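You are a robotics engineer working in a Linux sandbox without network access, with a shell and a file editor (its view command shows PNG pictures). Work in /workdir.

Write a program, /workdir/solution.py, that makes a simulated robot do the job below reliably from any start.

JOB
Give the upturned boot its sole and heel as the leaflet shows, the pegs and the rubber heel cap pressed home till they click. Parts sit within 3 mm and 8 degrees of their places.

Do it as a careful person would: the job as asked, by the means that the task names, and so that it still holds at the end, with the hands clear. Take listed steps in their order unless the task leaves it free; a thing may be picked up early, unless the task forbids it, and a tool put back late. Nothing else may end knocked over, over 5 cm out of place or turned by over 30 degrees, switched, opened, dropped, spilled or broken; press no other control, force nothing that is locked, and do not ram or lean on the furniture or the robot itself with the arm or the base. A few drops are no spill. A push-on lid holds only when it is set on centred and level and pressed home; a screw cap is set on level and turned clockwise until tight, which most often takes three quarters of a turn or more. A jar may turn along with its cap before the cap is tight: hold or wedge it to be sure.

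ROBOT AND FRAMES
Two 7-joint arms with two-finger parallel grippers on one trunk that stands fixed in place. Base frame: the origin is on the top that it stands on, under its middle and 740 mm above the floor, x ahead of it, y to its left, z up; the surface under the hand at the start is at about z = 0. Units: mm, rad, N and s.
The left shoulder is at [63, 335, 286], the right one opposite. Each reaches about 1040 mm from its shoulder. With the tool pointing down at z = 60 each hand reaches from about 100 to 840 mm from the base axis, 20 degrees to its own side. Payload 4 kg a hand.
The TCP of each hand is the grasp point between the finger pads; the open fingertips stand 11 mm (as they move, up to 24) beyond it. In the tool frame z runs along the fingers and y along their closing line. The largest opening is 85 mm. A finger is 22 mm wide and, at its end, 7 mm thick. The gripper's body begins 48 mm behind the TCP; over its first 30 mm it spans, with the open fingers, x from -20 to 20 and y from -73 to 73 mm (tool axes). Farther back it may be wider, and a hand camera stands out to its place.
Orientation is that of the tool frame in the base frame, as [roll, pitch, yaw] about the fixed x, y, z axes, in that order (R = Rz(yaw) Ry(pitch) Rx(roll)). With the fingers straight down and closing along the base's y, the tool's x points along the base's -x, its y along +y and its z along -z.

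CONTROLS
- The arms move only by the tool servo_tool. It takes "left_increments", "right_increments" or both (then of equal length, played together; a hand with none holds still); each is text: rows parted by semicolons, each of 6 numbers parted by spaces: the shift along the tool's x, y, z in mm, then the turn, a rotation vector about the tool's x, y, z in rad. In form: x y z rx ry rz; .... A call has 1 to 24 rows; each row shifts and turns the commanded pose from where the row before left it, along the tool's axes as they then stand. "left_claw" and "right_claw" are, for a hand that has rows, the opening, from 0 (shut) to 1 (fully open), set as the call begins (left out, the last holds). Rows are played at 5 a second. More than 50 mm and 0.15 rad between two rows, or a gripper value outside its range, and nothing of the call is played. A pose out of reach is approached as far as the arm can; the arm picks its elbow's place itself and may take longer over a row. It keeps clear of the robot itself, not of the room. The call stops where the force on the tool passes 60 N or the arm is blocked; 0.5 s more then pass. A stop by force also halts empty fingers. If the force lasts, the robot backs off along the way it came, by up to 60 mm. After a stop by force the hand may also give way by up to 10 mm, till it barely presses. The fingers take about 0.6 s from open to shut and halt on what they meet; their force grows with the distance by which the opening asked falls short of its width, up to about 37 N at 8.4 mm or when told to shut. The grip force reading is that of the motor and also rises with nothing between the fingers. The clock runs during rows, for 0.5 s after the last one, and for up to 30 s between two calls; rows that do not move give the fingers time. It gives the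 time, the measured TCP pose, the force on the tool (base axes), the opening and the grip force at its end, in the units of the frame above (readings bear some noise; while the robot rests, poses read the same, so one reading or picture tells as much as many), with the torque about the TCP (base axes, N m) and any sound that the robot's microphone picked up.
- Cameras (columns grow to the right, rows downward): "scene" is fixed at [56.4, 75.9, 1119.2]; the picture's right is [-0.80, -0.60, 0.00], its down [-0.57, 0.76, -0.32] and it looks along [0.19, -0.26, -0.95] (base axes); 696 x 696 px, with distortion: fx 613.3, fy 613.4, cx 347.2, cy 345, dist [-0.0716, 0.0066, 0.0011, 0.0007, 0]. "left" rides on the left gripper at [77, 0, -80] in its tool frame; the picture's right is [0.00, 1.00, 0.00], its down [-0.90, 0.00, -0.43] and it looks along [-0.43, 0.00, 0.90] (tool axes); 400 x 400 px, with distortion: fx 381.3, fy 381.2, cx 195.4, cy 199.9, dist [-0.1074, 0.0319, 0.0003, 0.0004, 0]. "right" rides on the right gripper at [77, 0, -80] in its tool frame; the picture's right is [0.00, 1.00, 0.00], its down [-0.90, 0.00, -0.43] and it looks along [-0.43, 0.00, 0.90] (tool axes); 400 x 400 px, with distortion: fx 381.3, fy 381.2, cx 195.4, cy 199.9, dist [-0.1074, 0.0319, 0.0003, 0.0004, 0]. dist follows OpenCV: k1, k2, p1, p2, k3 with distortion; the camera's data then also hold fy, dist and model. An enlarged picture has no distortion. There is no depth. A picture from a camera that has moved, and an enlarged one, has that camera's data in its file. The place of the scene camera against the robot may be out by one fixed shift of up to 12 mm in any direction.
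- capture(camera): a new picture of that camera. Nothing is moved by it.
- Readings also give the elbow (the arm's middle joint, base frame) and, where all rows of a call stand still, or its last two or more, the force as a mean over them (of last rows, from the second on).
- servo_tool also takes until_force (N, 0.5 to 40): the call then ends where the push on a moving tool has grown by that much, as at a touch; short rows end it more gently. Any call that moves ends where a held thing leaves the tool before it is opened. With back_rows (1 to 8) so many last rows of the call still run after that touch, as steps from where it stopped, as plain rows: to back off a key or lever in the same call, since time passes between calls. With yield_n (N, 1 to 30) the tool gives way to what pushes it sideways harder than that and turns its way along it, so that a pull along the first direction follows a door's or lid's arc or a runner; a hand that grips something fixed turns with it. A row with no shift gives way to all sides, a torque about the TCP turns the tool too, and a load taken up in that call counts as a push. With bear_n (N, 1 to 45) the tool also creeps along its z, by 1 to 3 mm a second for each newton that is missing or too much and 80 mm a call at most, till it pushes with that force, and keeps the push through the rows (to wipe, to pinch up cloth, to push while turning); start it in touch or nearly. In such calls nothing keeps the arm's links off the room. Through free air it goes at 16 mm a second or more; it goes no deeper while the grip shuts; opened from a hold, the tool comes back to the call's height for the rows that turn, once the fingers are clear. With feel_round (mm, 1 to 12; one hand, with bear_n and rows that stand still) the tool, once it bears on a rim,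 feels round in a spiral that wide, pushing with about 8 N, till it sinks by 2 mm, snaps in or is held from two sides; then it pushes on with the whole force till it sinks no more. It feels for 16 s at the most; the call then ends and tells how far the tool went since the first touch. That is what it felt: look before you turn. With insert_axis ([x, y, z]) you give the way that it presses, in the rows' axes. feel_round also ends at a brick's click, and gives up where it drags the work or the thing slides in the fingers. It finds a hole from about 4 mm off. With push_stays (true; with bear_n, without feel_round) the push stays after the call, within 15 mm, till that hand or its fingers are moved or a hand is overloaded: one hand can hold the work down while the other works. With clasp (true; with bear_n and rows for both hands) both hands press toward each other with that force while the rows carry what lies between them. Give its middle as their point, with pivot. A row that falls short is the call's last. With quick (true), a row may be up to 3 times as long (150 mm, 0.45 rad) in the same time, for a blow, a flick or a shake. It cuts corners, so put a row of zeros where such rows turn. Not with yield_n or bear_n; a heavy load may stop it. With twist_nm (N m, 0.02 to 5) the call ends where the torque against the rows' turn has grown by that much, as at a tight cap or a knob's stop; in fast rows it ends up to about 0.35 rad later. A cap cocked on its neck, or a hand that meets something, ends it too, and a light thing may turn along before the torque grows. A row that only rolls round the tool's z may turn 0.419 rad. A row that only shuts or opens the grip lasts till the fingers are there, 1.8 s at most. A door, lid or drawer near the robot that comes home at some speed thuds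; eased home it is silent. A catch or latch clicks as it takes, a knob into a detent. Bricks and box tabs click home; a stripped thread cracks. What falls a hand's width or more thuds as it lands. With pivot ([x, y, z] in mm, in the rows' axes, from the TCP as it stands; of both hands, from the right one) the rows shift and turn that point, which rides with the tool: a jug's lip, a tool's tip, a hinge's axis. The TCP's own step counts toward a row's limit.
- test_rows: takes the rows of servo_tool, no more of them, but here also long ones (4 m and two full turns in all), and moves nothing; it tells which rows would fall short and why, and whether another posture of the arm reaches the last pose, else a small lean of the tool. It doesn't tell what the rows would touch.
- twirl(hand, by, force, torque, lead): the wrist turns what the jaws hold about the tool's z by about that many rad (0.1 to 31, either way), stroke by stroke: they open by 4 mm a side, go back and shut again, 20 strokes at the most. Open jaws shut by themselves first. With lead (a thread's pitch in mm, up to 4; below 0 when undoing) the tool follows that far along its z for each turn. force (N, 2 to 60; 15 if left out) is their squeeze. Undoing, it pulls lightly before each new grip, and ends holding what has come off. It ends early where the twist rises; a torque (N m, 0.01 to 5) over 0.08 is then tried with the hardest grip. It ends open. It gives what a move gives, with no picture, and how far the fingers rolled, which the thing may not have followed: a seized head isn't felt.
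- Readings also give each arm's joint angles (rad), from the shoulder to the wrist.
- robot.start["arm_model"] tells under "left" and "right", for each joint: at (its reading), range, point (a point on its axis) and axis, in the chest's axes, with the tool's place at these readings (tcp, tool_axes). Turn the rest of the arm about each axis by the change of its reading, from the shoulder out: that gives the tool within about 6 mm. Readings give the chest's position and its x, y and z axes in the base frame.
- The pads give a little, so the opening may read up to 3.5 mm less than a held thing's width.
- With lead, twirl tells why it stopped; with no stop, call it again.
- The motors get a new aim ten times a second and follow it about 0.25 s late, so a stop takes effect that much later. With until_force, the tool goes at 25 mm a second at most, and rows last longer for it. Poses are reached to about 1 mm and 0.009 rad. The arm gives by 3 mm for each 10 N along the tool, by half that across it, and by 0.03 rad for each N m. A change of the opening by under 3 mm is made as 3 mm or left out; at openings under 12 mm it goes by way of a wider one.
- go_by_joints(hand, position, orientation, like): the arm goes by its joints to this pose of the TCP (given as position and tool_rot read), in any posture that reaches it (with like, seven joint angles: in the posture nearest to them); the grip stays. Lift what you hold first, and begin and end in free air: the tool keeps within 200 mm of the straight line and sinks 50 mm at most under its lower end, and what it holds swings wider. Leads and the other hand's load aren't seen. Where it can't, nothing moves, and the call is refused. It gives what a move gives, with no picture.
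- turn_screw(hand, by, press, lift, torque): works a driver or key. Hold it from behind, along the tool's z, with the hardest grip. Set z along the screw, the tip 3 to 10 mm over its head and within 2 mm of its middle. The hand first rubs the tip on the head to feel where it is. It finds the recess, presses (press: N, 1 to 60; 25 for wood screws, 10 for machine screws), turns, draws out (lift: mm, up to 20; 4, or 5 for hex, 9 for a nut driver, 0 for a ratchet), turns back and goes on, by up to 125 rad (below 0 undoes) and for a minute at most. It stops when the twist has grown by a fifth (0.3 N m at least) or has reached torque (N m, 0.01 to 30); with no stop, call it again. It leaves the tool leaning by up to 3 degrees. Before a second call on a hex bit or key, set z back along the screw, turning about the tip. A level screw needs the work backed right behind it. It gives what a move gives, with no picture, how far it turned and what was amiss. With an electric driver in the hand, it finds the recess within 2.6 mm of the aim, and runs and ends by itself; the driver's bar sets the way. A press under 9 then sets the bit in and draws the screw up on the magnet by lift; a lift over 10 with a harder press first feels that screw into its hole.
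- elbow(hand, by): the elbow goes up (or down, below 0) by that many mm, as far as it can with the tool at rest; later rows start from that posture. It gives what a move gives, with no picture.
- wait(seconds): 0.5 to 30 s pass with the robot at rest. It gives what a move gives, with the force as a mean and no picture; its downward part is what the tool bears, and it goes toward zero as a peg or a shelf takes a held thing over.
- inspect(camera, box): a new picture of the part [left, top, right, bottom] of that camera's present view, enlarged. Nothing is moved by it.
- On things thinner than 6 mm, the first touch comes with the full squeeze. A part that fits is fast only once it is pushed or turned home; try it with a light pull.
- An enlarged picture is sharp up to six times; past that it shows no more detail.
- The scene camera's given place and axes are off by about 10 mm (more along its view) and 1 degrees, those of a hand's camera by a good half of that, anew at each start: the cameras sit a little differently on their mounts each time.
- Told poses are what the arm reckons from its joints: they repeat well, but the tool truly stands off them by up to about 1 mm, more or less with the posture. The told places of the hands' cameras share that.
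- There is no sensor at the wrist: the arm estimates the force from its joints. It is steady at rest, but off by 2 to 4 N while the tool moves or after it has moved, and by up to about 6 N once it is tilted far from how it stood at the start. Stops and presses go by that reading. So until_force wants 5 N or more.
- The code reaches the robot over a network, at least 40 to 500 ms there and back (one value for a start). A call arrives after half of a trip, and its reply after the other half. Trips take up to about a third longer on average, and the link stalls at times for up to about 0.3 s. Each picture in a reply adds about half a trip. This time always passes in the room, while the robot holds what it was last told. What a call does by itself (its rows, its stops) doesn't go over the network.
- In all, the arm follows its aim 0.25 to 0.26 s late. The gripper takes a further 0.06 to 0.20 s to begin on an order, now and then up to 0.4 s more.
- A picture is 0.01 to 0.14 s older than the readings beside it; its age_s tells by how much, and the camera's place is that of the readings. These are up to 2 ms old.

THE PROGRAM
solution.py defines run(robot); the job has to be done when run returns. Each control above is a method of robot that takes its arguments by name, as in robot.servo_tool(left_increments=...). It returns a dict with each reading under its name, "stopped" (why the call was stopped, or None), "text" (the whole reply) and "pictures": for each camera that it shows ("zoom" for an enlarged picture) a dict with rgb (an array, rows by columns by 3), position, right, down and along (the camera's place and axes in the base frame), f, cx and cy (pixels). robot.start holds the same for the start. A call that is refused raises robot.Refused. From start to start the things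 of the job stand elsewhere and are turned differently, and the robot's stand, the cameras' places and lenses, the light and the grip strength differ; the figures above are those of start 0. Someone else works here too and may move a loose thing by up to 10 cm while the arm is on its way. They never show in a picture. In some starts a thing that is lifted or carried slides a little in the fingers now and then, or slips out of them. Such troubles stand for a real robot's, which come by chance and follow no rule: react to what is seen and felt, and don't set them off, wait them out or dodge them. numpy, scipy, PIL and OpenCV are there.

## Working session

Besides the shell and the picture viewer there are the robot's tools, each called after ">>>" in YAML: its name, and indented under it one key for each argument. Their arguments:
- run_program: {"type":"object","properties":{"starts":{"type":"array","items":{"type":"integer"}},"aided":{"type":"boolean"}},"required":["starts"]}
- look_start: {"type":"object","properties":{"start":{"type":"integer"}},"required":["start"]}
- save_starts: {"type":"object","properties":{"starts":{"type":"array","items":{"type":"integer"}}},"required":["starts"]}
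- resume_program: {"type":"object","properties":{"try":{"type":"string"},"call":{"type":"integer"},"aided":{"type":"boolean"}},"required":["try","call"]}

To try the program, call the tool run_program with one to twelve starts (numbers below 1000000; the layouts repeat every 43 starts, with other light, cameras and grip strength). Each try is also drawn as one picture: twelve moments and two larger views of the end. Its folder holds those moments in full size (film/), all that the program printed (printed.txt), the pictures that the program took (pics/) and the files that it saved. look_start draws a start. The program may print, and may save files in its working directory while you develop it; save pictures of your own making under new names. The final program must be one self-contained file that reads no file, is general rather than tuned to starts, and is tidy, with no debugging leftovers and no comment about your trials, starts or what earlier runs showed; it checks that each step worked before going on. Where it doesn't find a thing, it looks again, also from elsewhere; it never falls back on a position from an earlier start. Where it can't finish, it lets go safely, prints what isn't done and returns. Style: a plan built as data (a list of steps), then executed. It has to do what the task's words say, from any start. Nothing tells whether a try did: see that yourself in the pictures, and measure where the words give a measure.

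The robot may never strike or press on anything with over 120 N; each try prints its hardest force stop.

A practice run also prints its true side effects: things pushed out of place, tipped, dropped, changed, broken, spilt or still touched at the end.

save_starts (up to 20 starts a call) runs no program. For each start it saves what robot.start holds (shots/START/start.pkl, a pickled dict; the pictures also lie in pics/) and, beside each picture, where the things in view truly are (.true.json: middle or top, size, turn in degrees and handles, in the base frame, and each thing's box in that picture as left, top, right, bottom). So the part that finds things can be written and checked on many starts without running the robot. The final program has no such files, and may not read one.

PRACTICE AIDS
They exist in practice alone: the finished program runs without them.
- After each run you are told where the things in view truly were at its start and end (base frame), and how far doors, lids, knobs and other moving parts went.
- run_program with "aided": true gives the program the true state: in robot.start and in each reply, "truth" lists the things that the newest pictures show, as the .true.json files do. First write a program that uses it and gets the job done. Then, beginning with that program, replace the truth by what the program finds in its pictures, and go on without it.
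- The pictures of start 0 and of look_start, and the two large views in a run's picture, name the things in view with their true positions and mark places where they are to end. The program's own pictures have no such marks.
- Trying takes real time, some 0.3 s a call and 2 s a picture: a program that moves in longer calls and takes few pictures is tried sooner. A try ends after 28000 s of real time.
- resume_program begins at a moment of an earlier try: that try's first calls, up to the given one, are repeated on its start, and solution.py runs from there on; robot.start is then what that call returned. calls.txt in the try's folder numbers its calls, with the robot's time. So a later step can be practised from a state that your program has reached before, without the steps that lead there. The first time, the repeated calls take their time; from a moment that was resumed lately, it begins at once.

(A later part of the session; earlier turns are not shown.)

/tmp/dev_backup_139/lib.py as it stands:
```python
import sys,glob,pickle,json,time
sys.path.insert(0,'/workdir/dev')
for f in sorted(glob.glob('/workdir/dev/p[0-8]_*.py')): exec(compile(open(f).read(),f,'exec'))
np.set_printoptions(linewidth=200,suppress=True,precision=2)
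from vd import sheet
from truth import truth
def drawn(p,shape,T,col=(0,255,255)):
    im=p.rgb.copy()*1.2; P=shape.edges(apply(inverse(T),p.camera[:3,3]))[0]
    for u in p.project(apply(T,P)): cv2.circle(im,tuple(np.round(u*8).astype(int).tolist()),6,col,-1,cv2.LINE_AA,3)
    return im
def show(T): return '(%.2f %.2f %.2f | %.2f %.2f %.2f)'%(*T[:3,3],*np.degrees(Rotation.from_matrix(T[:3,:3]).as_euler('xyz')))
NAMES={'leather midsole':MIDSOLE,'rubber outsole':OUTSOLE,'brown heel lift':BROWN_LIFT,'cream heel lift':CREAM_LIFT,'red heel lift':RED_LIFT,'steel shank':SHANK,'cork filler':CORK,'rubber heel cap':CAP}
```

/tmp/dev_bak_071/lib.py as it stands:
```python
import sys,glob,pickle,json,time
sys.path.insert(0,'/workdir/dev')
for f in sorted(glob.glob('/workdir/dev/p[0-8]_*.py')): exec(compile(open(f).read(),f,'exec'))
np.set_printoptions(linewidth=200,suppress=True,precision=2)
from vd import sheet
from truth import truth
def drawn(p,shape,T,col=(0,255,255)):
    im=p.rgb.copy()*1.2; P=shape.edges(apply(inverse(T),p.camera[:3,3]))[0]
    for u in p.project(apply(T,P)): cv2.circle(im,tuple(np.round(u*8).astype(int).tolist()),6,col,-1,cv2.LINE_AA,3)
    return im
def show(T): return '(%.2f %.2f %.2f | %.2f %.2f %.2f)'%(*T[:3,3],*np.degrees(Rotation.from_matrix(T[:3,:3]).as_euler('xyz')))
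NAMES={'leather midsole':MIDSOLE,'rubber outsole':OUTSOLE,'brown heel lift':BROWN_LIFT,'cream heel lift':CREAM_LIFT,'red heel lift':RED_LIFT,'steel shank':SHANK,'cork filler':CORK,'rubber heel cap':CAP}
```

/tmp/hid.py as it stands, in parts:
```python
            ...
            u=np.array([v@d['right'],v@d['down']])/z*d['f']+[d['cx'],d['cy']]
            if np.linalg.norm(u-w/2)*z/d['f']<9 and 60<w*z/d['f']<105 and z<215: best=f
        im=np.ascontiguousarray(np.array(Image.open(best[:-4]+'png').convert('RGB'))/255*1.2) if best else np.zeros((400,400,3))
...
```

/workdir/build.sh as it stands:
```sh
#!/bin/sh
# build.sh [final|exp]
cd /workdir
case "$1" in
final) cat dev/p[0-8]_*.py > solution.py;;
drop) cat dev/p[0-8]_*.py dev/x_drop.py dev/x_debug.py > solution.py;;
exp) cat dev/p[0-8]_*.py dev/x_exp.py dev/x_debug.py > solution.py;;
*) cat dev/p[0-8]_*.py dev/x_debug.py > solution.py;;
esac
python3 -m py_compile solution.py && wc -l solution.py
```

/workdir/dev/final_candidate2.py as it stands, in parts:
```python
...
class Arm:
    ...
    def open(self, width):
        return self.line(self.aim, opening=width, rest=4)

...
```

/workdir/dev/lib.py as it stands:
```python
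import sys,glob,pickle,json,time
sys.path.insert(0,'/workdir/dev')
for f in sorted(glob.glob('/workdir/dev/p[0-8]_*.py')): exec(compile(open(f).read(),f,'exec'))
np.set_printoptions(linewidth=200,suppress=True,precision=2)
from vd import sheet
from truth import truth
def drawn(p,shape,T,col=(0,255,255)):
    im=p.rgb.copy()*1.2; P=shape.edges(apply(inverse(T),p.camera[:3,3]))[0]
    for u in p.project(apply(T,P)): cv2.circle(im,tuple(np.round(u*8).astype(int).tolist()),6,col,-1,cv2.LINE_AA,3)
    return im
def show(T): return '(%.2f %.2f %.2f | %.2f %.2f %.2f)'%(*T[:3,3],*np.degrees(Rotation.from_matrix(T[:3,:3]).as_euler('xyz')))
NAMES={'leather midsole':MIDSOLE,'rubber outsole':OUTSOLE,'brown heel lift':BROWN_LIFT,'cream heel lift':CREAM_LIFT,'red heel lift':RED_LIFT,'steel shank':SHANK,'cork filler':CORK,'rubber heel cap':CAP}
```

View /workdir/pics/hidden.png

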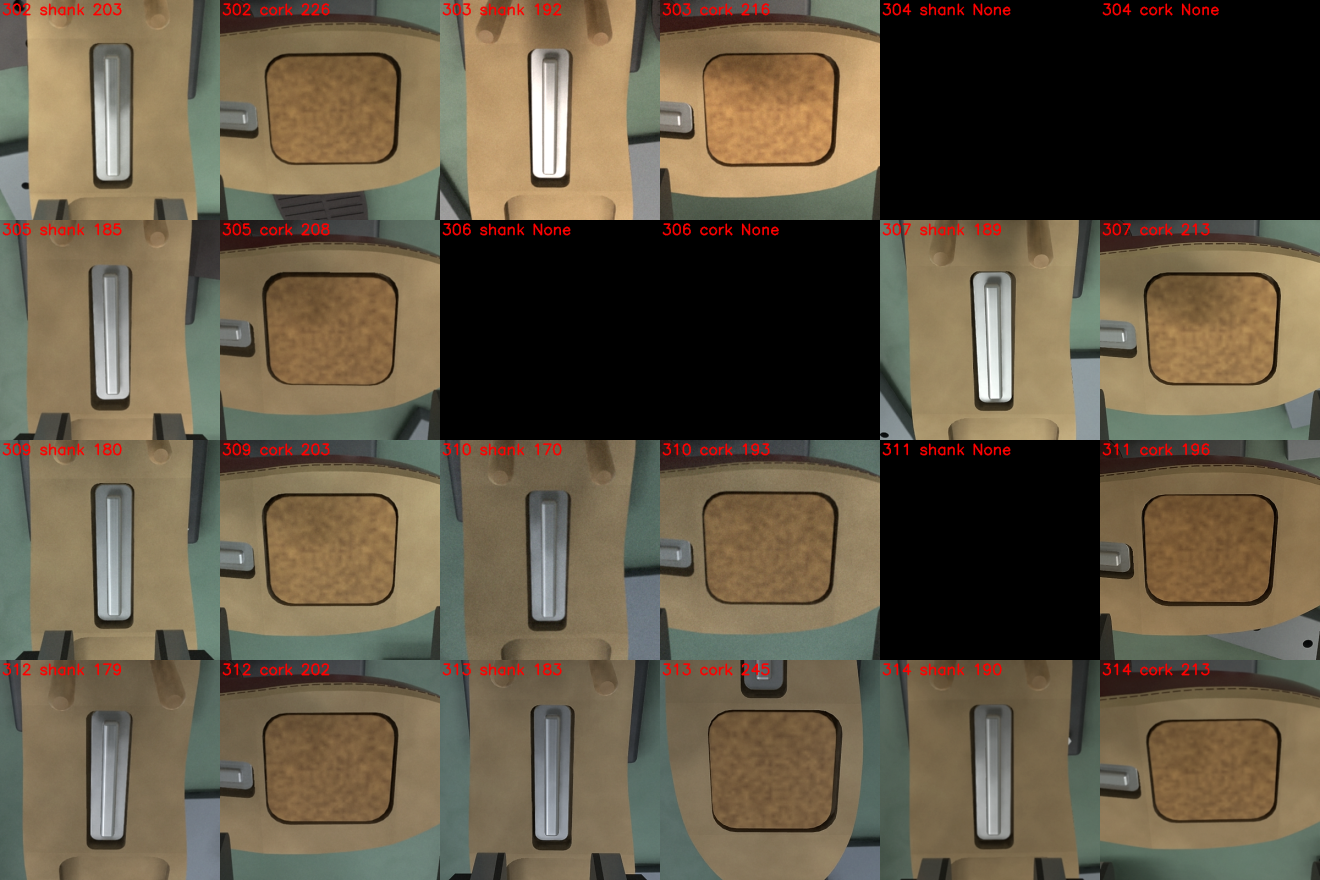

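```bash
cd /workdir; sed -i "s/z\/d\['f'\]<9 and/z\/d['f']<14 and/" /tmp/hid.py; python3 /tmp/hid.py 142 "{304:(267,-3),306:(317,-153),311:(267,97)}"
```

```text
(no output)
```

View /workdir/pics/hidden.png

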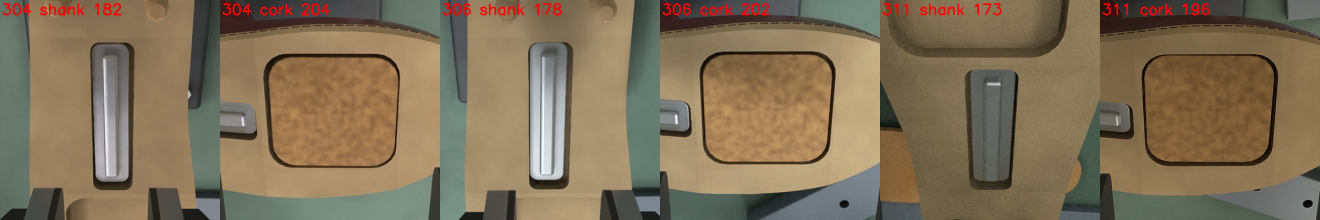

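View /workdir/runs/142_start309/film.png

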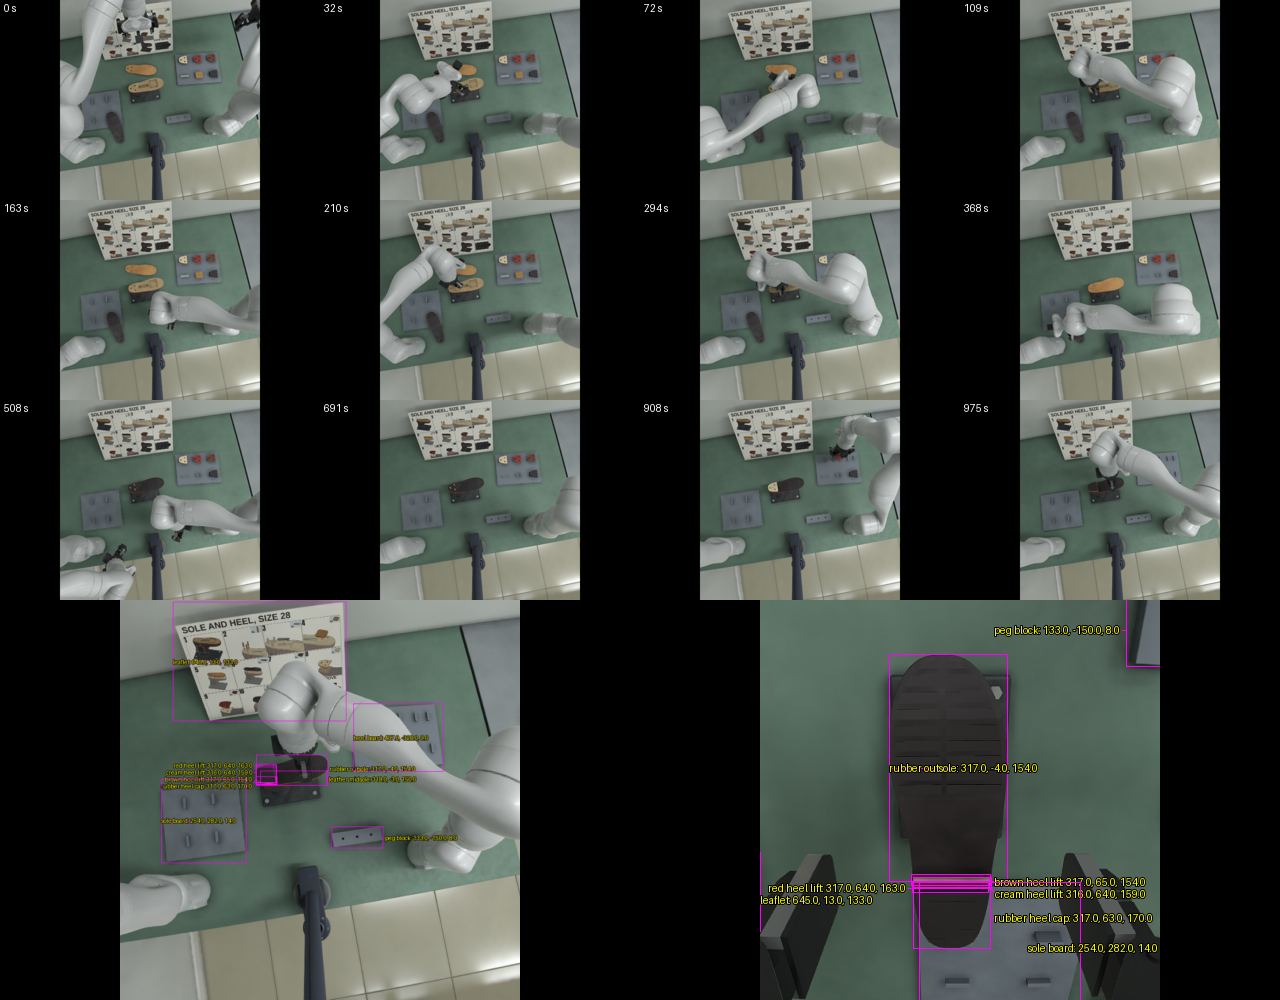

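```bash
cd /workdir; awk '{print}' runs/142_start309/calls.txt | cut -c1-110 | sed -n 225,345p
```

```text
225 422.0 s capture
226 427.2 s go_by_joints
227 427.3 s capture
228 431.2 s go_by_joints
229 431.2 s capture
230 435.3 s go_by_joints
231 435.3 s capture
232 438.6 s go_by_joints
233 440.6 s servo_tool
234 440.6 s capture
235 444.3 s go_by_joints
236 444.3 s capture
237 446.3 s go_by_joints
238 448.8 s go_by_joints
239 451.6 s go_by_joints
240 455.7 s go_by_joints
241 458.4 s go_by_joints
242 459.4 s go_by_joints
243 459.5 s capture
244 461.5 s go_by_joints
245 464.8 s go_by_joints
246 468.6 s go_by_joints
247 472.4 s go_by_joints
248 472.4 s capture
249 475.4 s go_by_joints
250 475.4 s capture
251 482.5 s go_by_joints
252 482.6 s capture
253 485.6 s go_by_joints
254 501.3 s go_by_joints
255 501.3 s capture
256 508.3 s go_by_joints
257 508.4 s capture
258 510.4 s go_by_joints
259 512.9 s go_by_joints
260 516.9 s go_by_joints
261 519.5 s go_by_joints
262 520.6 s go_by_joints
263 520.6 s capture
264 525.5 s go_by_joints
265 525.5 s capture
266 529.6 s go_by_joints
267 532.2 s go_by_joints
268 536.1 s go_by_joints
269 547.5 s go_by_joints
270 547.5 s capture
271 553.0 s go_by_joints
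272 553.1 s capture
273 585.9 s go_by_joints
274 612.5 s go_by_joints
275 612.6 s capture
276 644.2 s go_by_joints
277 647.0 s go_by_joints
278 658.5 s go_by_joints
279 666.0 s go_by_joints
280 667.0 s go_by_joints
281 691.5 s go_by_joints
282 693.1 s go_by_joints
283 695.0 s go_by_joints
284 696.9 s go_by_joints
285 701.5 s go_by_joints
286 714.7 s go_by_joints
287 714.8 s capture
288 720.8 s go_by_joints
289 737.5 s go_by_joints
290 738.9 s go_by_joints
291 743.6 s go_by_joints
292 748.6 s go_by_joints
293 751.2 s go_by_joints
294 754.9 s go_by_joints
295 760.0 s go_by_joints
296 760.1 s capture
297 763.9 s go_by_joints
298 764.0 s capture
299 767.7 s go_by_joints
300 767.7 s capture
301 774.8 s go_by_joints
302 776.6 s go_by_joints
303 793.2 s go_by_joints
304 796.2 s go_by_joints
305 800.0 s go_by_joints
306 801.1 s go_by_joints
307 801.1 s capture
308 804.2 s go_by_joints
309 804.3 s capture
310 808.0 s go_by_joints
311 808.1 s capture
312 814.5 s go_by_joints
313 817.7 s go_by_joints
314 819.0 s go_by_joints
315 819.1 s capture
316 820.4 s inspect
317 822.8 s go_by_joints
318 822.8 s capture
319 827.8 s go_by_joints
320 827.9 s capture
321 828.3 s inspect
322 830.2 s servo_tool
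323 833.7 s go_by_joints
324 833.8 s inspect
325 835.5 s servo_tool
326 837.6 s servo_tool
327 839.2 s servo_tool
328 841.0 s servo_tool
329 841.0 s inspect
330 843.0 s go_by_joints
331 847.0 s go_by_joints
332 847.0 s inspect
333 848.6 s servo_tool
334 850.6 s servo_tool
335 852.7 s servo_tool
336 854.3 s servo_tool
337 855.4 s servo_tool
338 855.5 s inspect
339 858.3 s go_by_joints
340 861.8 s go_by_joints
341 863.6 s servo_tool
342 863.6 s capture
343 864.0 s inspect
344 866.0 s servo_tool
345 868.1 s go_by_joints
```

```bash
cd /workdir; cut -c1-110 runs/142_start309/calls.txt | sed -n 196,226p; ls runs/142_start309/pics | grep png | tr '\n' ' '; cat dev/p3_vision.py
```

```text
196 370.0 s servo_tool
197 370.1 s capture
198 370.6 s inspect
199 373.3 s servo_tool
200 378.1 s go_by_joints
201 378.1 s capture
202 379.8 s servo_tool
203 383.2 s servo_tool
204 384.7 s servo_tool
205 385.7 s servo_tool
206 387.6 s servo_tool
207 388.7 s servo_tool
208 388.8 s capture
209 390.7 s go_by_joints
210 392.3 s go_by_joints
211 396.4 s go_by_joints
212 399.0 s go_by_joints
213 399.0 s capture
214 400.7 s servo_tool
215 402.6 s servo_tool
216 402.7 s capture
217 405.7 s servo_tool
218 407.2 s servo_tool
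219 408.4 s servo_tool
220 408.4 s capture
221 411.6 s go_by_joints
222 413.4 s servo_tool
223 413.4 s capture
224 421.9 s go_by_joints
225 422.0 s capture
226 427.2 s go_by_joints
000_left.png 000_right.png 000_scene.png 003_left.png 006_right.png 009_left.png 013_left.png 015_left.png 018_left.png 020_left.png 024_left.png 028_left.png 032_left.png 035_left.png 039_left.png 043_left.png 047_right.png 050_right.png 053_right.png 056_right.png 059_right.png 063_right.png 066_right.png 070_right.png 074_right.png 077_right.png 081_right.png 082_zoom.png 086_zoom.png 091_zoom.png 095_zoom.png 105_right.png 106_zoom.png 115_zoom.png 120_zoom.png 124_zoom.png 135_left.png 136_zoom.png 139_zoom.png 145_zoom.png 150_zoom.png 160_right.png 161_zoom.png 166_zoom.png 171_zoom.png 174_zoom.png 180_zoom.png 184_right.png 185_zoom.png 189_zoom.png 194_zoom.png 197_zoom.png 203_zoom.png 206_right.png 207_zoom.png 210_zoom.png 216_right.png 220_right.png 223_right.png 227_zoom.png 231_right.png 232_zoom.png 235_right.png 243_right.png 248_right.png 251_right.png 255_right.png 259_right.png 261_right.png 263_right.png 265_right.png 268_right.png 271_left.png 273_left.png 281_left.png 286_right.png 288_left.png 291_left.png 294_right.png 297_left.png 303_left.png 305_right.png 311_left.png 313_right.png 317_left.png 331_left.png 341_left.png 343_right.png 345_left.png 353_left.png 355_right.png 357_right.png 362_right.png 363_zoom.png 365_right.png 367_right.png 368_zoom.png 371_zoom.png 376_zoom.png 379_zoom.png 385_zoom.png 390_right.png 391_zoom.png 394_zoom.png 399_zoom.png 402_zoom.png 408_zoom.png 412_right.png 413_zoom.png 416_zoom.png 422_zoom.png 425_zoom.png 431_zoom.png 434_right.png 435_zoom.png 438_zoom.png 443_zoom.png 446_zoom.png 

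# ------------------------------------------------------------------------------------------------------------ vision

# A measured pose, its covariance (shift and turn about the shape's middle), the share of the shape's edges that were
# found, and how far they lie off in the last picture.
Fit = namedtuple("Fit", "pose doubt support misfit")
Hint = namedtuple("Hint", "score pose")


def fingertip(width):
    """How far the fingertips stand beyond the TCP at an opening."""
    return np.sqrt(57.15 ** 2 - (width / 2 - 5.3) ** 2) - 32.5


def camera_pose(data):
    axes = np.c_[data["right"], data["down"], data["along"]]
    return pose(Rotation.from_matrix(axes).as_matrix(), data["position"])


def shades(rgb):
    """log(red / green), log(blue / green) and log(green) of colours."""
    logs = np.log(np.maximum(rgb, 0) + 4)
    return np.stack([logs[..., 0] - logs[..., 1], logs[..., 2] - logs[..., 1], logs[..., 1]], axis=-1)


class Lens:
    """What is learned about one camera: the error of its mount and the hue in which it shows the table."""

    def __init__(self):
        self.error = np.eye(4)
        self.hues = np.empty((0, 2))
        self.table_hue = np.array([-0.2, -0.1])

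    def learn_hue(self, picture):
        """The table's is the greenest of the hues that fill much of the wide pictures."""
        self.hues = np.vstack([self.hues, picture.shades[::6, ::6, :2].reshape(-1, 2)])
        bins = np.arange(-0.9, 0.6, 0.02)
        counts = cv2.GaussianBlur(np.histogram2d(*self.hues.T, [bins] * 2)[0], (0, 0), 1)
        common = bins[np.argwhere(counts > 0.1 * counts.max())] + 0.01
        weights = counts[counts > 0.1 * counts.max()] * np.exp(np.minimum(-common.sum(1), 0.4) / 0.1)
        self.table_hue = common[np.argmax(weights)]
        for _ in range(4):
            self.table_hue = self.hues[length(self.hues - self.table_hue) < 0.06].mean(0)


class Picture:
    """One picture with its camera's geometry.

    tool and width place the fingers, balls stand for an arm in the view, and bodies tells how far points are from
    what else may block it.
    """

    def __init__(self, data, lens, tool, width, balls=np.empty((0, 4)), bodies=None):
        self.lens, self.tool, self.width = lens, tool, width
        self.told = camera_pose(data)
        self.focal = np.array([data["f"], data.get("fy", data["f"])])
        self.centre = np.array([data["cx"], data["cy"]]) - 0.5
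        self.distortion = np.array(data.get("dist", np.zeros(5)))
        self.rgb = cv2.GaussianBlur(np.float32(data["rgb"]), (0, 0), 0.6)
        self.shades = shades(cv2.GaussianBlur(self.rgb, (0, 0), 0.8))
        grid = np.stack(np.meshgrid(*[np.linspace(0, len(self.rgb) - 1, 80)] * 2), axis=-1)
        rays, offsets = self.rays(grid), balls[:, :3] - self.camera[:3, 3]
        hidden = self.behind_fingers(self.camera[:3, 3] + 300 * rays)
        hidden |= np.any(rays @ offsets.T > np.sqrt(np.maximum(length(offsets) ** 2 - balls[:, 3] ** 2, 0)), axis=1)
        depth = np.full(len(rays), 0.0 if bodies else 1e4)
        for _ in range(30 if bodies else 0):
            depth += np.clip(bodies(self.camera[:3, 3] + depth[:, None] * rays) + 3, 0, 200)
        self.clear, self.depth = (cv2.resize(np.float32(image).reshape(80, 80), self.rgb.shape[1::-1])
                                  for image in (~hidden, depth))

    @property
    def camera(self):
        return self.told @ self.lens.error

    def project(self, points):
        """Pixels of points; those far off the view come out as -1."""
        local = apply(inverse(self.camera), points)
        depth = np.maximum(local[..., 2], 1e-3)
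        x, y = local[..., 0] / depth, local[..., 1] / depth
        (k1, k2, p1, p2, _), r = self.distortion, x * x + y * y
        gain = 1 + k1 * r + k2 * r * r
        flat = np.stack([x * gain + 2 * p1 * x * y + p2 * (r + 2 * x * x),
                         y * gain + 2 * p2 * x * y + p1 * (r + 2 * y * y)], axis=-1)
        return np.where((r < 1.2)[..., None], flat * self.focal + self.centre, -1).astype(np.float32)

    def behind_fingers(self, points):
        hidden = np.zeros(points.shape[:-1], bool)
        eye = apply(inverse(self.tool), self.camera[:3, 3])
        rays = apply(inverse(self.tool), points) - eye + 1e-6
        half, tip = self.width / 2, fingertip(self.width)
        for side, (deep, low) in product((1, -1), ((9, tip + 0.7), (16, tip - 5), (30, tip - 32))):
            sides = (np.array([[-12, side * (half - 0.3), -60], [12, side * (half + deep), low]]) - eye) / rays[:, None]
            enter, leave = sides.min(1).max(1), sides.max(1).min(1)
            hidden |= (enter < leave) & (enter < 1)
        return hidden

    def behind_bodies(self, points):
        """Which points of a grid lie low down and behind the boot or the robot's stand."""
        return (self.sample(self.depth, points)[0] < length(points - self.camera[:3, 3]) - 30) & (points[..., 2] < 100)

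    def sample(self, image, points):
        """The values of an image of this picture at a grid of points, and which of the points are in the frame."""
        pixels = self.project(points)
        inside = np.all((pixels >= 0) & (pixels <= np.array(image.shape[1::-1]) - 1), axis=-1)
        values = cv2.remap(image, pixels.reshape(len(points), -1, 2), None, cv2.INTER_LINEAR)
        return values.reshape(points.shape[:-1] + image.shape[2:]), inside

    def table(self):
        """Which pixels show the table."""
        return (length(self.shades[..., :2] - self.lens.table_hue) < 0.06) & (self.clear > 0.9)

    def likeness(self, colour):
        """How well each pixel matches a colour, from 0 to 1. A shiny one also counts by standing out."""
        misfit = hue_misfit = (length(self.shades[..., :2] - self.lens.table_hue - colour[:2]) / colour.hue_spread) ** 2
        table = self.table()
        if table.mean() > 0.04:
            light = self.shades[..., 2] - np.median(self.shades[..., 2][table])
            misfit = hue_misfit + ((light - colour.light) / colour.light_spread) ** 2
        glare = (self.rgb.min(-1) > 225) & (colour.light > 0.35)
        match = np.maximum(1 / (1 + (misfit / 2) ** 2), 0.8 * glare)
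        if colour.shiny:
            change = self.shades - shades(np.float32(cv2.medianBlur(np.uint8(self.rgb), 61)))
            contrast = (length(change[..., :2]) / 0.05) ** 2 + (np.maximum(change[..., 2], 0) / 0.1) ** 2
            match = (match + np.maximum(1 / (1 + (hue_misfit / 3.3) ** 2), glare) * contrast / (1 + contrast)) / 2
        return np.float32(match * self.clear)

    def rays(self, pixels):
        matrix = np.array([[self.focal[0], 0, self.centre[0]], [0, self.focal[1], self.centre[1]], [0, 0, 1]])
        flat = cv2.undistortPoints(np.float64(pixels).reshape(-1, 1, 2), matrix, self.distortion).reshape(-1, 2)
        return unit(np.c_[flat, np.ones(len(flat))]) @ self.camera[:3, :3].T

    def ground(self, mask, height=0.0):
        """Where the rays of the marked pixels meet a level plane; those that run nearly level are left out."""
        rays, eye = self.rays(np.argwhere(mask)[:, ::-1]) if mask.any() else np.empty((0, 3)), self.camera[:3, 3]
        rays = rays[rays[:, 2] < -0.3]
        return eye + rays * ((height - eye[2]) / rays[:, 2:])

    def trace(self, shape, frame, reach, keep):
        """Looks across each edge of a posed shape for where the shape's own colour ends.

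        Gives the edge points and their directions across the view, how far out the edge was found, how far out the
        foot of its wall would show, how distinct it is, and the size of a pixel.
        """
        eye = apply(inverse(frame), self.camera[:3, 3])
        points, tangents, outward, walls = shape.edges(eye)
        across = unit(np.cross(tangents, points - eye))
        across *= np.sign(np.sum(across * outward, axis=1))[:, None]
        foot = np.maximum(-walls * across[:, 2], 0)
        pixel = length(shape.middle - eye) / self.focal[0]
        step = max(pixel / 2, reach / 16)
        offsets = np.arange(-reach - 7 * step, reach + foot.max() + 7 * step, step)
        lines = points[:, None] + offsets[:, None] * across[:, None]
        strips = lines[:, :, None] + np.linspace(-1, 1, 5)[:, None] * max(pixel, 0.6) * tangents[:, None, None]
        colours, inside = self.sample(self.rgb, apply(frame, strips))
        profile = colours.mean(2)

        def in_view(spots):
            places = apply(frame, spots)
            return keep(spots) & ~self.behind_fingers(places) & ~self.behind_bodies(places[:, None])[:, 0]

        own, shown = self.sample(self.rgb, apply(frame, shape.inner)[:, None])
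        shown = shown[:, 0] & in_view(shape.inner)
        seen = inside.all((1, 2)) & in_view(points) & in_view(points + (0.4 + pixel) * across) & (shown.sum() > 3)
        if not seen.any():
            return np.empty((0, 10))
        change = np.log(profile + 10) - np.log(np.median(own[shown, 0], axis=0) + 10)
        light = change.mean(-1, keepdims=True)
        change = (change - light) / 0.11 + light / shape.shading
        rise = length(gaussian_filter1d(change, 2.0, axis=1, order=1, mode="nearest"))
        rise = rise / np.hypot(1, rise / 0.25) / (1 + np.sum(np.roll(change, 5, axis=1) ** 2, axis=-1))
        astray = offsets - np.clip(offsets, 0, foot[:, None])
        peak = (rise * np.exp(-(astray / (reach + step)) ** 2))[:, 5:-7].argmax(1) + 5
        rows = np.arange(len(points))
        distinct = np.clip(rise[rows, peak] / 0.04, 0, 1)
        slope = length(gaussian_filter1d(profile, 2.0, axis=1, order=1, mode="nearest"))
        for _ in range(4):
            peak = peak - 1 + slope[rows[:, None], peak[:, None] + [-1, 0, 1]].argmax(1)
        before, top, after = slope[rows[:, None], peak[:, None] + [-1, 0, 1]].T
        bend = np.maximum(4 * top - 2 * (before + after), 1e-6)
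        found = offsets[peak] + step * np.clip((after - before) / bend, -1, 1)
        return np.c_[points, across, found, foot, distinct, np.full(len(points), pixel)][seen]


def everywhere(points):
    return np.ones(points.shape[:-1], bool)


def doubt(x, y, z, roll, pitch, yaw):
    return np.diag(np.square([x, y, z, roll, pitch, yaw]))


def doubt_at(frame, spread):
    """A covariance of shift and turn as it shows in another frame of the same rigid body."""
    rotation, position = frame[:3, :3].T, frame[:3, 3]
    change = np.block([[rotation, rotation @ np.cross(position, np.eye(3))], [np.zeros((3, 3)), rotation]])
    return change @ spread @ change.T


def fit(shape, pictures, guess, guess_doubt, reach=4.0, keep=everywhere):
    """The pose near a guess that lays a shape's edges on those in some pictures. keep picks the points that can show.

    The last picture counts as exact. The others may be shifted against it by what an arm errs, and the shape may show
    a little fatter or thinner than it is. The support is that of the picture which agrees least.
    """
    about, frame, earlier = move(*shape.middle), guess, pictures[:-1]
    slack = [0.12] + [0.4 if picture.lens is pictures[-1].lens else 1.5 for picture in earlier for _ in range(3)]
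    prior = block_diag(np.linalg.inv(guess_doubt), np.diag(1 / np.square(slack)))
    step = np.zeros(len(prior))
    for round_ in range(9):
        span = max(reach * 0.68 ** round_, max(slack) + 0.4)
        traces = [picture.trace(shape, frame, span, keep) for picture in pictures]
        if min(map(len, traces)) < 6:
            return Fit(guess, guess_doubt, 0.0, np.inf)
        edges, source = np.vstack(traces), np.repeat(np.arange(len(traces)), [len(trace) for trace in traces])
        points, across, (found, foot, distinct, pixel) = edges[:, :3], edges[:, 3:6], edges[:, 6:].T
        slopes = np.column_stack([across, np.cross(points - shape.middle, across), np.ones(len(edges))]
                                 + [across * (source == index)[:, None] for index in range(len(earlier))])
        noise = 0.08 + 0.25 * pixel
        trust = np.minimum(1, 30 / np.bincount(source)[source]) * distinct / noise ** 2
        drift = np.r_[gap(guess @ about, frame @ about), np.zeros(len(slack))]
        step[:6] = 0
        for scale in span * np.array([0.8, 0.5, 0.3, 0.3]):
            miss = found - slopes @ step
            miss -= np.clip(miss, 0, foot) if round_ < 2 else foot * (miss > foot / 2)
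            weights = trust / (1 + (miss / np.maximum(scale, 1.5 * noise)) ** 2) ** 2
            firmness = slopes.T @ (weights[:, None] * slopes) + prior
            step += np.linalg.solve(firmness, slopes.T @ (weights * miss) - prior @ (drift + step))
        frame = frame @ about @ nudge(step[:6]) @ inverse(about)
    agrees = (np.abs(miss) < 3 * noise) & (distinct > 0.5)
    return Fit(frame, np.linalg.inv(firmness)[:6, :6], np.min(np.bincount(source, agrees) / np.bincount(source)),
               np.minimum(np.abs(miss), 0.4)[source == len(earlier)].mean())


def relief(picture, frame, half_length, half_width):
    """How uneven the brightness is across a strip round the origin of a frame."""
    across = np.linspace(-1, 1, 60)
    strip = [[(x, y * half_width, 0) for x in np.linspace(-half_length, half_length, 30)] for y in across]
    profile = picture.sample(picture.shades, apply(frame, strip))[0][..., 2].mean(1)
    return np.std(profile - np.polyval(np.polyfit(across, profile, 2), across))


def spot(shape, picture, height, near=None, radius=0.0, count=3):
    """The best places by colour for a level shape whose top is at a height: all over the picture, or near a point."""
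    cell = max(0.8, shape.size / 100)
    margin = shape.size / 2 + 12
    likeness = picture.likeness(shape.colour)
    if near is None:
        extent = picture.ground(cv2.blur(likeness, (3, 3)) > 0.4, height)[:, :2]
        if len(extent) < 8:
            return []
        low, high = np.maximum(extent.min(0), -700) - margin, np.minimum(extent.max(0), 850) + margin
    else:
        low, high = near[:2] - radius - margin, near[:2] + radius + margin
    if np.any(high - low < 2 * margin):
        return []
    x, y = np.meshgrid(np.arange(low[0], high[0] + cell, cell), np.arange(low[1], high[1] + cell, cell))
    plane = np.stack([x, y, np.full_like(x, height)], axis=-1)
    view, inside = picture.sample(likeness, plane)
    view *= inside & ~picture.behind_bodies(plane)
    half = int(margin / cell)
    best, best_yaw = -1.0, 0.0
    for yaw in np.arange(0, 360, 6) * DEGREE:
        score = cv2.matchTemplate(view, stencil(shape, yaw, cell, half), cv2.TM_CCORR)
        best, best_yaw = np.maximum(score, best), np.where(score > best, yaw, best_yaw)
    hints = []
    for _ in range(count):
        _, score, _, (column, row) = cv2.minMaxLoc(best)
        place = move(*plane[row + half, column + half], yaw=best_yaw[row, column]) @ move(*-shape.middle)
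        hints.append(Hint(score, place))
        cv2.circle(best, (column, row), int(0.5 * shape.size / cell), -1, -1)
    return [hint for hint in hints if hint.score > 0.15]


def stencil(shape, yaw, cell, half):
    """Weights that add up the likeness inside a turned shape and take off that around it and in its holes."""
    def filled(loops):
        mask = np.zeros((2 * half + 1, 2 * half + 1), np.uint8)
        for loop in loops:
            corners = (loop - shape.middle[:2]) @ turn(yaw * UP)[:2, :2].T / cell + half
            cv2.fillPoly(mask, [np.int32(np.round(corners * 16))], 1, shift=4)
        return mask > 0

    body, holes = filled([shape.outline]), filled(shape.holes)
    outside = cv2.distanceTransform(np.uint8(~body), cv2.DIST_L2, 3) * cell
    ring, body = (outside > 2) & (outside < 9), body & ~holes
    return np.float32(body / body.sum() - 1.6 * ring / ring.sum() - 0.12 * holes / max(holes.sum(), 1))
```

```bash
cd /workdir; python3 - <<'EOF'
from PIL import Image, ImageDraw
names='243_right 248_right 251_right 255_right 259_right 261_right 263_right 265_right 355_right 357_right 362_right 363_zoom 365_right 367_right 368_zoom'.split()
S=Image.new('RGB',(5*300,3*300))
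for i,n in enumerate(names):
    im=Image.open(f'runs/142_start309/pics/{n}.png').convert('RGB').resize((300,300)).point(lambda v:min(255,int(v*1.4))); ImageDraw.Draw(im).text((3,3),n,fill=(255,0,0)); S.paste(im,(i%5*300,i//5*300))
S.save('pics/a.png')
EOF
cat dev/p2_shapes.py | sed -n 95,139p; cat dev/p5_job.py
```

```text
    colour, arched, holes, shading = Colour(0.42, -0.2, -0.05, 0.12, 0.5), False, (), 3.0
    size = top = PEG_LENGTH
    middle = PEG_LENGTH / 2 * UP
    inner = np.outer(np.arange(2, PEG_LENGTH - 1), UP)

    def edges(self, eye):
        """The silhouette from the eye: two straight sides and the two rounded ends."""
        view = unit(self.middle - eye)
        side = unit(np.cross(view, UP))
        along = np.cross(side, view)
        heights = np.outer(np.linspace(2, PEG_LENGTH - 2, 26), UP)
        points = [heights + PEG_RADIUS * side, heights - PEG_RADIUS * side]
        outward = [np.tile(side, (26, 1)), np.tile(-side, (26, 1))]
        angles = np.linspace(25, 155, 9) * DEGREE
        for end, sign in ((0, -1), (PEG_LENGTH, 1)):
            normals = np.outer(np.cos(angles), side) + sign * np.outer(np.sin(angles), along)
            spokes = unit(normals * [1, 1, 0])
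            face = end * UP + (PEG_RADIUS - PEG_CHAMFER) * spokes
            shoulder = (end - sign * PEG_CHAMFER) * UP + PEG_RADIUS * spokes
            points.append(np.where(np.sum((face - shoulder) * normals, axis=1, keepdims=True) > 0, face, shoulder))
            outward.append(normals)
        points, outward = np.vstack(points), np.vstack(outward)
        tangents = np.cross(view, outward)
        tangents[:52] = UP
        return points, tangents, outward, np.zeros(len(points))


BOOT = Plate(sole_outline(0), 7.0, Colour(0.33, -0.175, 0.27), peg_holes(3.25), arched=True, top=0,
             pockets=[rounded_box(66.5, 0, 52, 14, 3.2), rounded_box(118, 3.5, 44, 42, 8.2)])
PEG_BLOCK = Plate(rounded_box(0, 0, 140, 40, 0.5), 16.0, Colour(0.125, 0.155, 0.03, 0.05))
PEG = Peg()
LYING = move(-PEG_LENGTH / 2, 0, PEG_RADIUS, pitch=np.pi / 2)       # a peg's pose when it lies on the origin
# How a loose peg looks from above. On the boot, which has almost its colour, its hue has to match closely.
LYING_PEG = Plate(rounded_box(0, 0, PEG_LENGTH, 6, 1), PEG_RADIUS, PEG.colour)
PEG_ON_BOOT = Plate(LYING_PEG.outline, PEG_RADIUS, Colour(0.38, -0.225, 0.15, 0.035, 0.8))
STANDING_PEG = Plate(rounded_box(0, 0, 7, 7, 3.5), 25.0, PEG.colour)
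SHANK = Plate(rounded_box(0, 0, 50, 12, 3.1), 1.5, Colour(0.17, 0.12, 0.45, 0.035, 0.4, shiny=True))
CORK = Plate(rounded_box(0, 0, 42, 40, 8.3), 4.0, Colour(0.48, -0.33, 0.03, 0.08))
MIDSOLE = Plate(sole_outline(1.5), 4.0, Colour(0.48, -0.32, 0.1, 0.07), peg_holes(3.5), arched=True)
OUTSOLE = Plate(sole_outline(1.5), 4.5, Colour(0.25, 0.115, -0.68), peg_holes(3.5), arched=True)
BROWN_LIFT = Plate(heel_outline(0.5), 4.4, Colour(0.55, -0.085, -0.5, 0.08), peg_holes(3.55))
CREAM_LIFT = Plate(heel_outline(-0.33), 4.4, Colour(0.26, -0.085, 0.46), peg_holes(3.55))
RED_LIFT = Plate(heel_outline(-1.1), 4.4, Colour(0.92, 0.01, -0.66, 0.14), peg_holes(3.55))
CAP = Plate(heel_outline(-1.63), 6.6, Colour(0.245, 0.115, -0.65))


# --------------------------------------------------------------------------------------------------------- workbench

SURVEY = [("left", move(400, 130, 470) @ downward(0, 10 * DEGREE)),
          ("right", move(310, -280, 470) @ downward(0, 20 * DEGREE)),
          ("left", move(330, 230, 470) @ downward(-90 * DEGREE, 12 * DEGREE)),
          ("right", move(330, -120, 470) @ downward(0, 10 * DEGREE)),
          ("left", move(250, 100, 470) @ downward(40 * DEGREE, 20 * DEGREE)),
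          ("right", move(300, -60, 470) @ downward(60 * DEGREE, 25 * DEGREE))]
# Yaw against the arm's own direction, pitch and distance of the views by which a camera is trued on the boot: three of
# the far ones first, then the near ones, which are like those at work.
FAR_VIEWS = [(0, 25, 300), (0, -5, 220), (-75, 45, 240), (0, 50, 240), (75, 25, 220), (-40, 30, 240), (40, 0, 240)]
NEAR_VIEWS = [(-140, 0, 150), (-90, 25, 160), (-45, 0, 145), (0, 30, 160), (45, 0, 145), (90, 25, 160), (140, 0, 150)]
PARKED = [(180, 310, -8), (270, 330, 0), (400, 400, 10), (380, 660, 40)]     # reach, height and pitch of an idle hand
TABLE_GRID = np.array(list(product(np.arange(-240.0, 640, 80), np.arange(-680.0, 700, 80), [10.0])))
VIEW_DOUBT = doubt(0.3, 0.3, 0.3, 0.002, 0.002, 0.002)      # between two poses of an arm


class Bench:
    """The two arms and what they know of the table."""

    def __init__(self, robot):
        self.robot = robot
        self.left, self.right = Arm(robot, "left"), Arm(robot, "right")
        self.arms = {"left": self.left, "right": self.right}
        self.room = Room([self.left.linkage.shoulder, self.right.linkage.shoulder])
        for arm, other in ((self.left, self.right), (self.right, self.left)):
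            arm.room, arm.other = self.room, other
        self.boots = {}         # the boot's pose as each arm measures it
        self.overviews = []
        self.unseen = TABLE_GRID
        self.searched = []      # where the part that is being looked for is not
        self.active = self.right

    def take_in(self, picture):
        """Learns the boot's place and the room's bounds from a wide picture, and keeps it for finding parts."""
        picture.lens.learn_hue(picture)
        self.overviews.append(picture)
        if self.room.boot is None:
            for hint in spot(BOOT, picture, SEAT_HEIGHT + 5, count=1):
                found = fit(BOOT, [picture], hint.pose, doubt(10, 10, 10, 0.01, 0.01, 0.1), 6)
                if hint.score > 0.55 and found.support > 0.7:
                    self.room.boot = found.pose
        self.room.note(picture)
        clear, inside = picture.sample(cv2.erode(picture.clear, np.ones((25, 25)), borderValue=0), TABLE_GRID[:, None])
        rays = np.linspace(TABLE_GRID, picture.camera[:3, 3], 16)[1:]
        unhidden = self.room.body_distance(rays.reshape(-1, 3)).reshape(15, -1).min(0) > 0
        seen = TABLE_GRID[(clear[:, 0] > 0.9) & inside[:, 0] & unhidden]
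        self.unseen = self.unseen[length(self.unseen[:, None] - seen).min(1, initial=99) > 1]
        return picture

    def explore(self, near):
        """Looks at the nearest stretch of table that has not been seen lately. Tells whether there was one."""
        places = self.unseen[self.room.distance(self.unseen) > -25]
        if len(places):
            nearest = places[np.argmin(length(places - near))]
            self.unseen = self.unseen[length(self.unseen - nearest) > 90]
            arm = self.view(places[length(places - nearest) < 170].mean(0), 380, 40) or self.view(nearest, 300, 30)
            if arm:
                self.take_in(arm.look())
        return len(places) > 0

    def survey(self):
        """Looks over the table from high up. Tells whether the boot and the leaflet were found."""
        for arm in self.arms.values():
            arm.lens.learn_hue(arm.first_view)
        for index, (name, tool) in enumerate(SURVEY):
            arm = self.arms[name]
            if index < 3 or self.room.leaflet is None:
                if not arm.reach(tool):
                    self.make_way(arm, tool[:3, 3])
                    arm.travel(tool)
                self.take_in(arm.look())
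        for arm in self.arms.values():
            self.room.note(arm.first_view)
        return self.room.leaflet is not None

    def redraw(self):
        """Maps the room anew from the wide pictures, which tell places better once the cameras are trued."""
        self.room.table = self.room.paper_edge = np.empty((0, 2))
        for picture in self.overviews + [self.left.first_view, self.right.first_view]:
            self.room.note(picture)

    def make_way(self, arm, *places):
        """Parks the other arm well away from the places where an arm is going to work."""
        self.active, idle = arm, arm.other

        def distance(angles):
            balls = idle.balls(angles, idle.width)
            rods = [(place * [1, 1, 0], place * [1, 1, 0] + 700 * UP) for place in places]
            rods += [(top, arm.linkage.shoulder + 400 * UP) for _, top in rods]
            return min(np.min(rod_distance(balls[:, :3], *rod) - balls[:, 3]) for rod in rods)

        choices = [(min(distance(idle.angles), 260), None)]
        for yaw, (reach, height, pitch) in product(np.arange(-120, 121, 15), PARKED):
            bearing = move(*idle.linkage.shoulder[:2], height, yaw=yaw * DEGREE)
            tool = bearing @ move(reach) @ downward(0, pitch * DEGREE)
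            angles = idle.posture(tool, 25) if choices[0][0] < 240 else None
            if angles is not None:
                choices.append((min(distance(angles), 260) - 12 * np.abs(angles - idle.angles).max() - 10, tool))
        for _, tool in sorted(choices, key=lambda choice: -choice[0]):
            if tool is None or idle.reach(tool):
                return

    def view(self, point, distance, margin=12):
        """Brings a camera to look at a point. Gives its arm, or None."""
        def effort(arm):
            return abs(length(point[:2] - arm.linkage.shoulder[:2]) - 350) + 120 * (arm is not self.active)

        for arm in sorted(self.arms.values(), key=effort):
            self.make_way(arm, point)
            if arm.view(point, distance, margin=margin):
                return arm
        return None

    def true_camera(self, arm):
        """Measures the boot from several sides, which tells both its pose and how the camera sits on the hand."""
        boot, sightings = self.room.boot, []
        self.make_way(arm, boot[:3, 3], apply(boot, 2 * BOOT.middle))
        outward = np.arctan2(*(boot[:2, 3] - arm.linkage.shoulder[:2])[::-1])
        for view in FAR_VIEWS + NEAR_VIEWS:
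            near, (yaw, pitch, distance) = view in NEAR_VIEWS, view
            middle = apply(boot, (40, 0, 0) if near else BOOT.middle)
            tool = arm.viewpoint(middle, distance, outward + yaw * DEGREE, pitch * DEGREE)
            if near != (len(sightings) >= 3) or arm.posture(tool) is None or not arm.reach(tool):
                continue
            picture = arm.look()
            hints = [] if near else spot(BOOT, picture, middle[2], middle, 30, count=1)
            guess, spread = hints[0].pose if hints else boot, 3 if near else 10
            found = fit(BOOT, [picture], guess, doubt(spread, spread, spread, 0.03, 0.03, 0.05), 4 if near else 6)
            if found.support > 0.75:
                sightings.append((picture.told, inverse(picture.camera) @ found.pose, found.doubt + VIEW_DOUBT))
                boot, arm.lens.error = reconcile(sightings, boot)
                self.room.boot = boot
        self.boots[arm.name] = boot
        return len(sightings) >= 5


def reconcile(sightings, boot):
    """The pose of the level boot and the error of the camera's mount that agree best with sightings of the boot."""
    about = move(*BOOT.middle)

    def unpack(values):
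        return move(*values[:3], yaw=values[3]), nudge(values[4:])

    def misfits(values):
        frame, error = unpack(values)
        parts = [np.linalg.solve(np.linalg.cholesky(spread), gap(told @ error @ seen @ about, frame @ about))
                 for told, seen, spread in sightings]
        return np.concatenate(parts + [values[4:] / np.repeat([6, 0.01], 3), [(values[2] - SEAT_HEIGHT) / 0.7]])

    start = np.r_[boot[:3, 3], heading(boot), np.zeros(6)]
    return unpack(least_squares(misfits, start, x_scale=[1, 1, 1, 0.01] + [1] * 3 + [0.01] * 3).x)
```

View /workdir/pics/a.png

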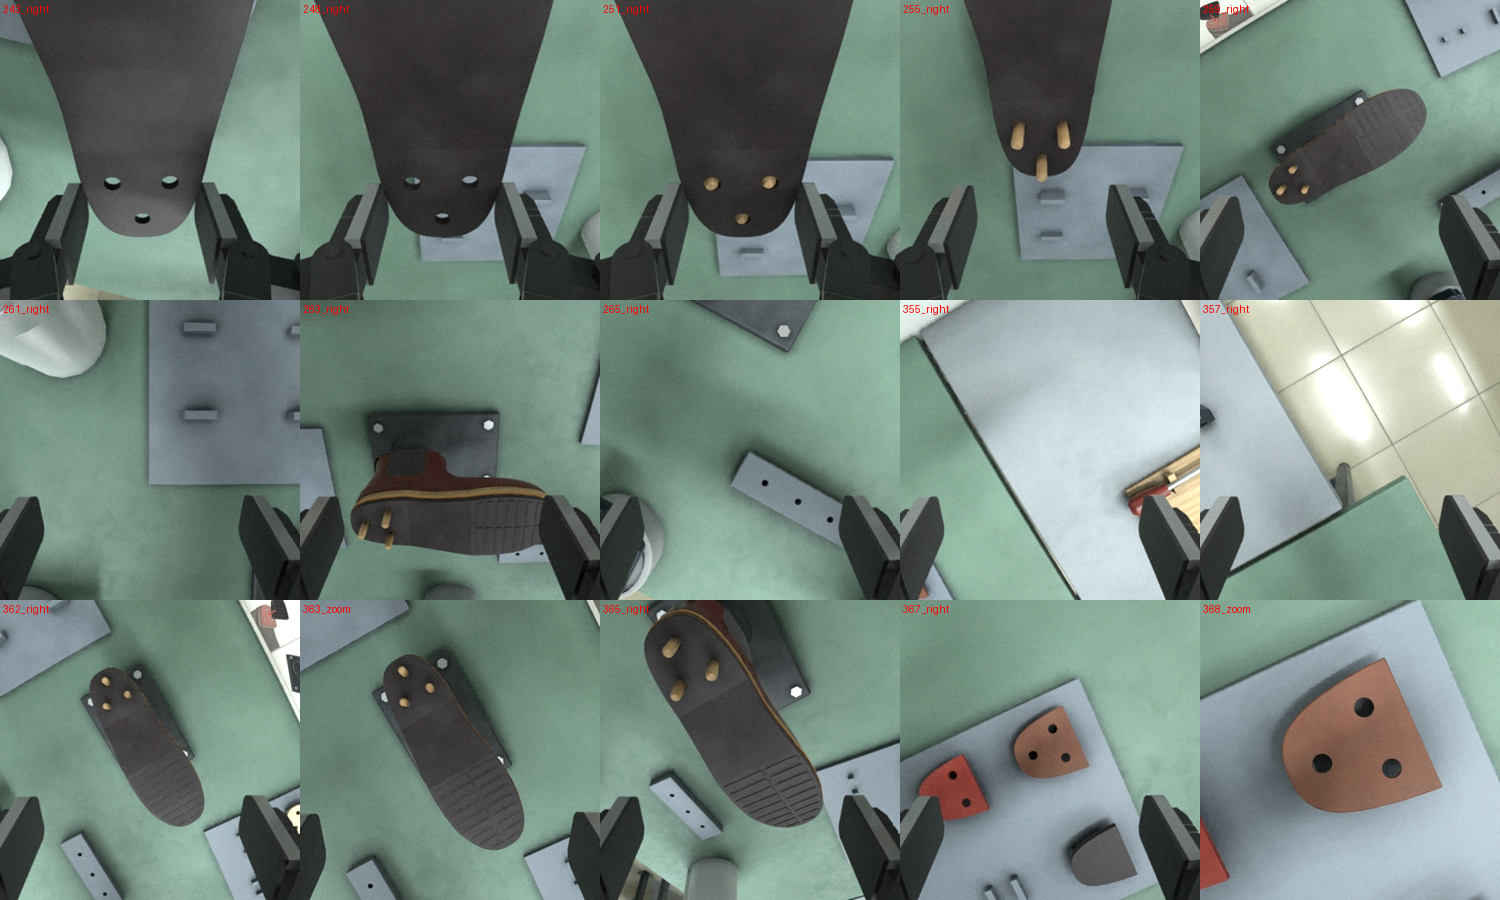

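```bash
cd /workdir; ./build.sh
```

```text
2194 solution.py
```

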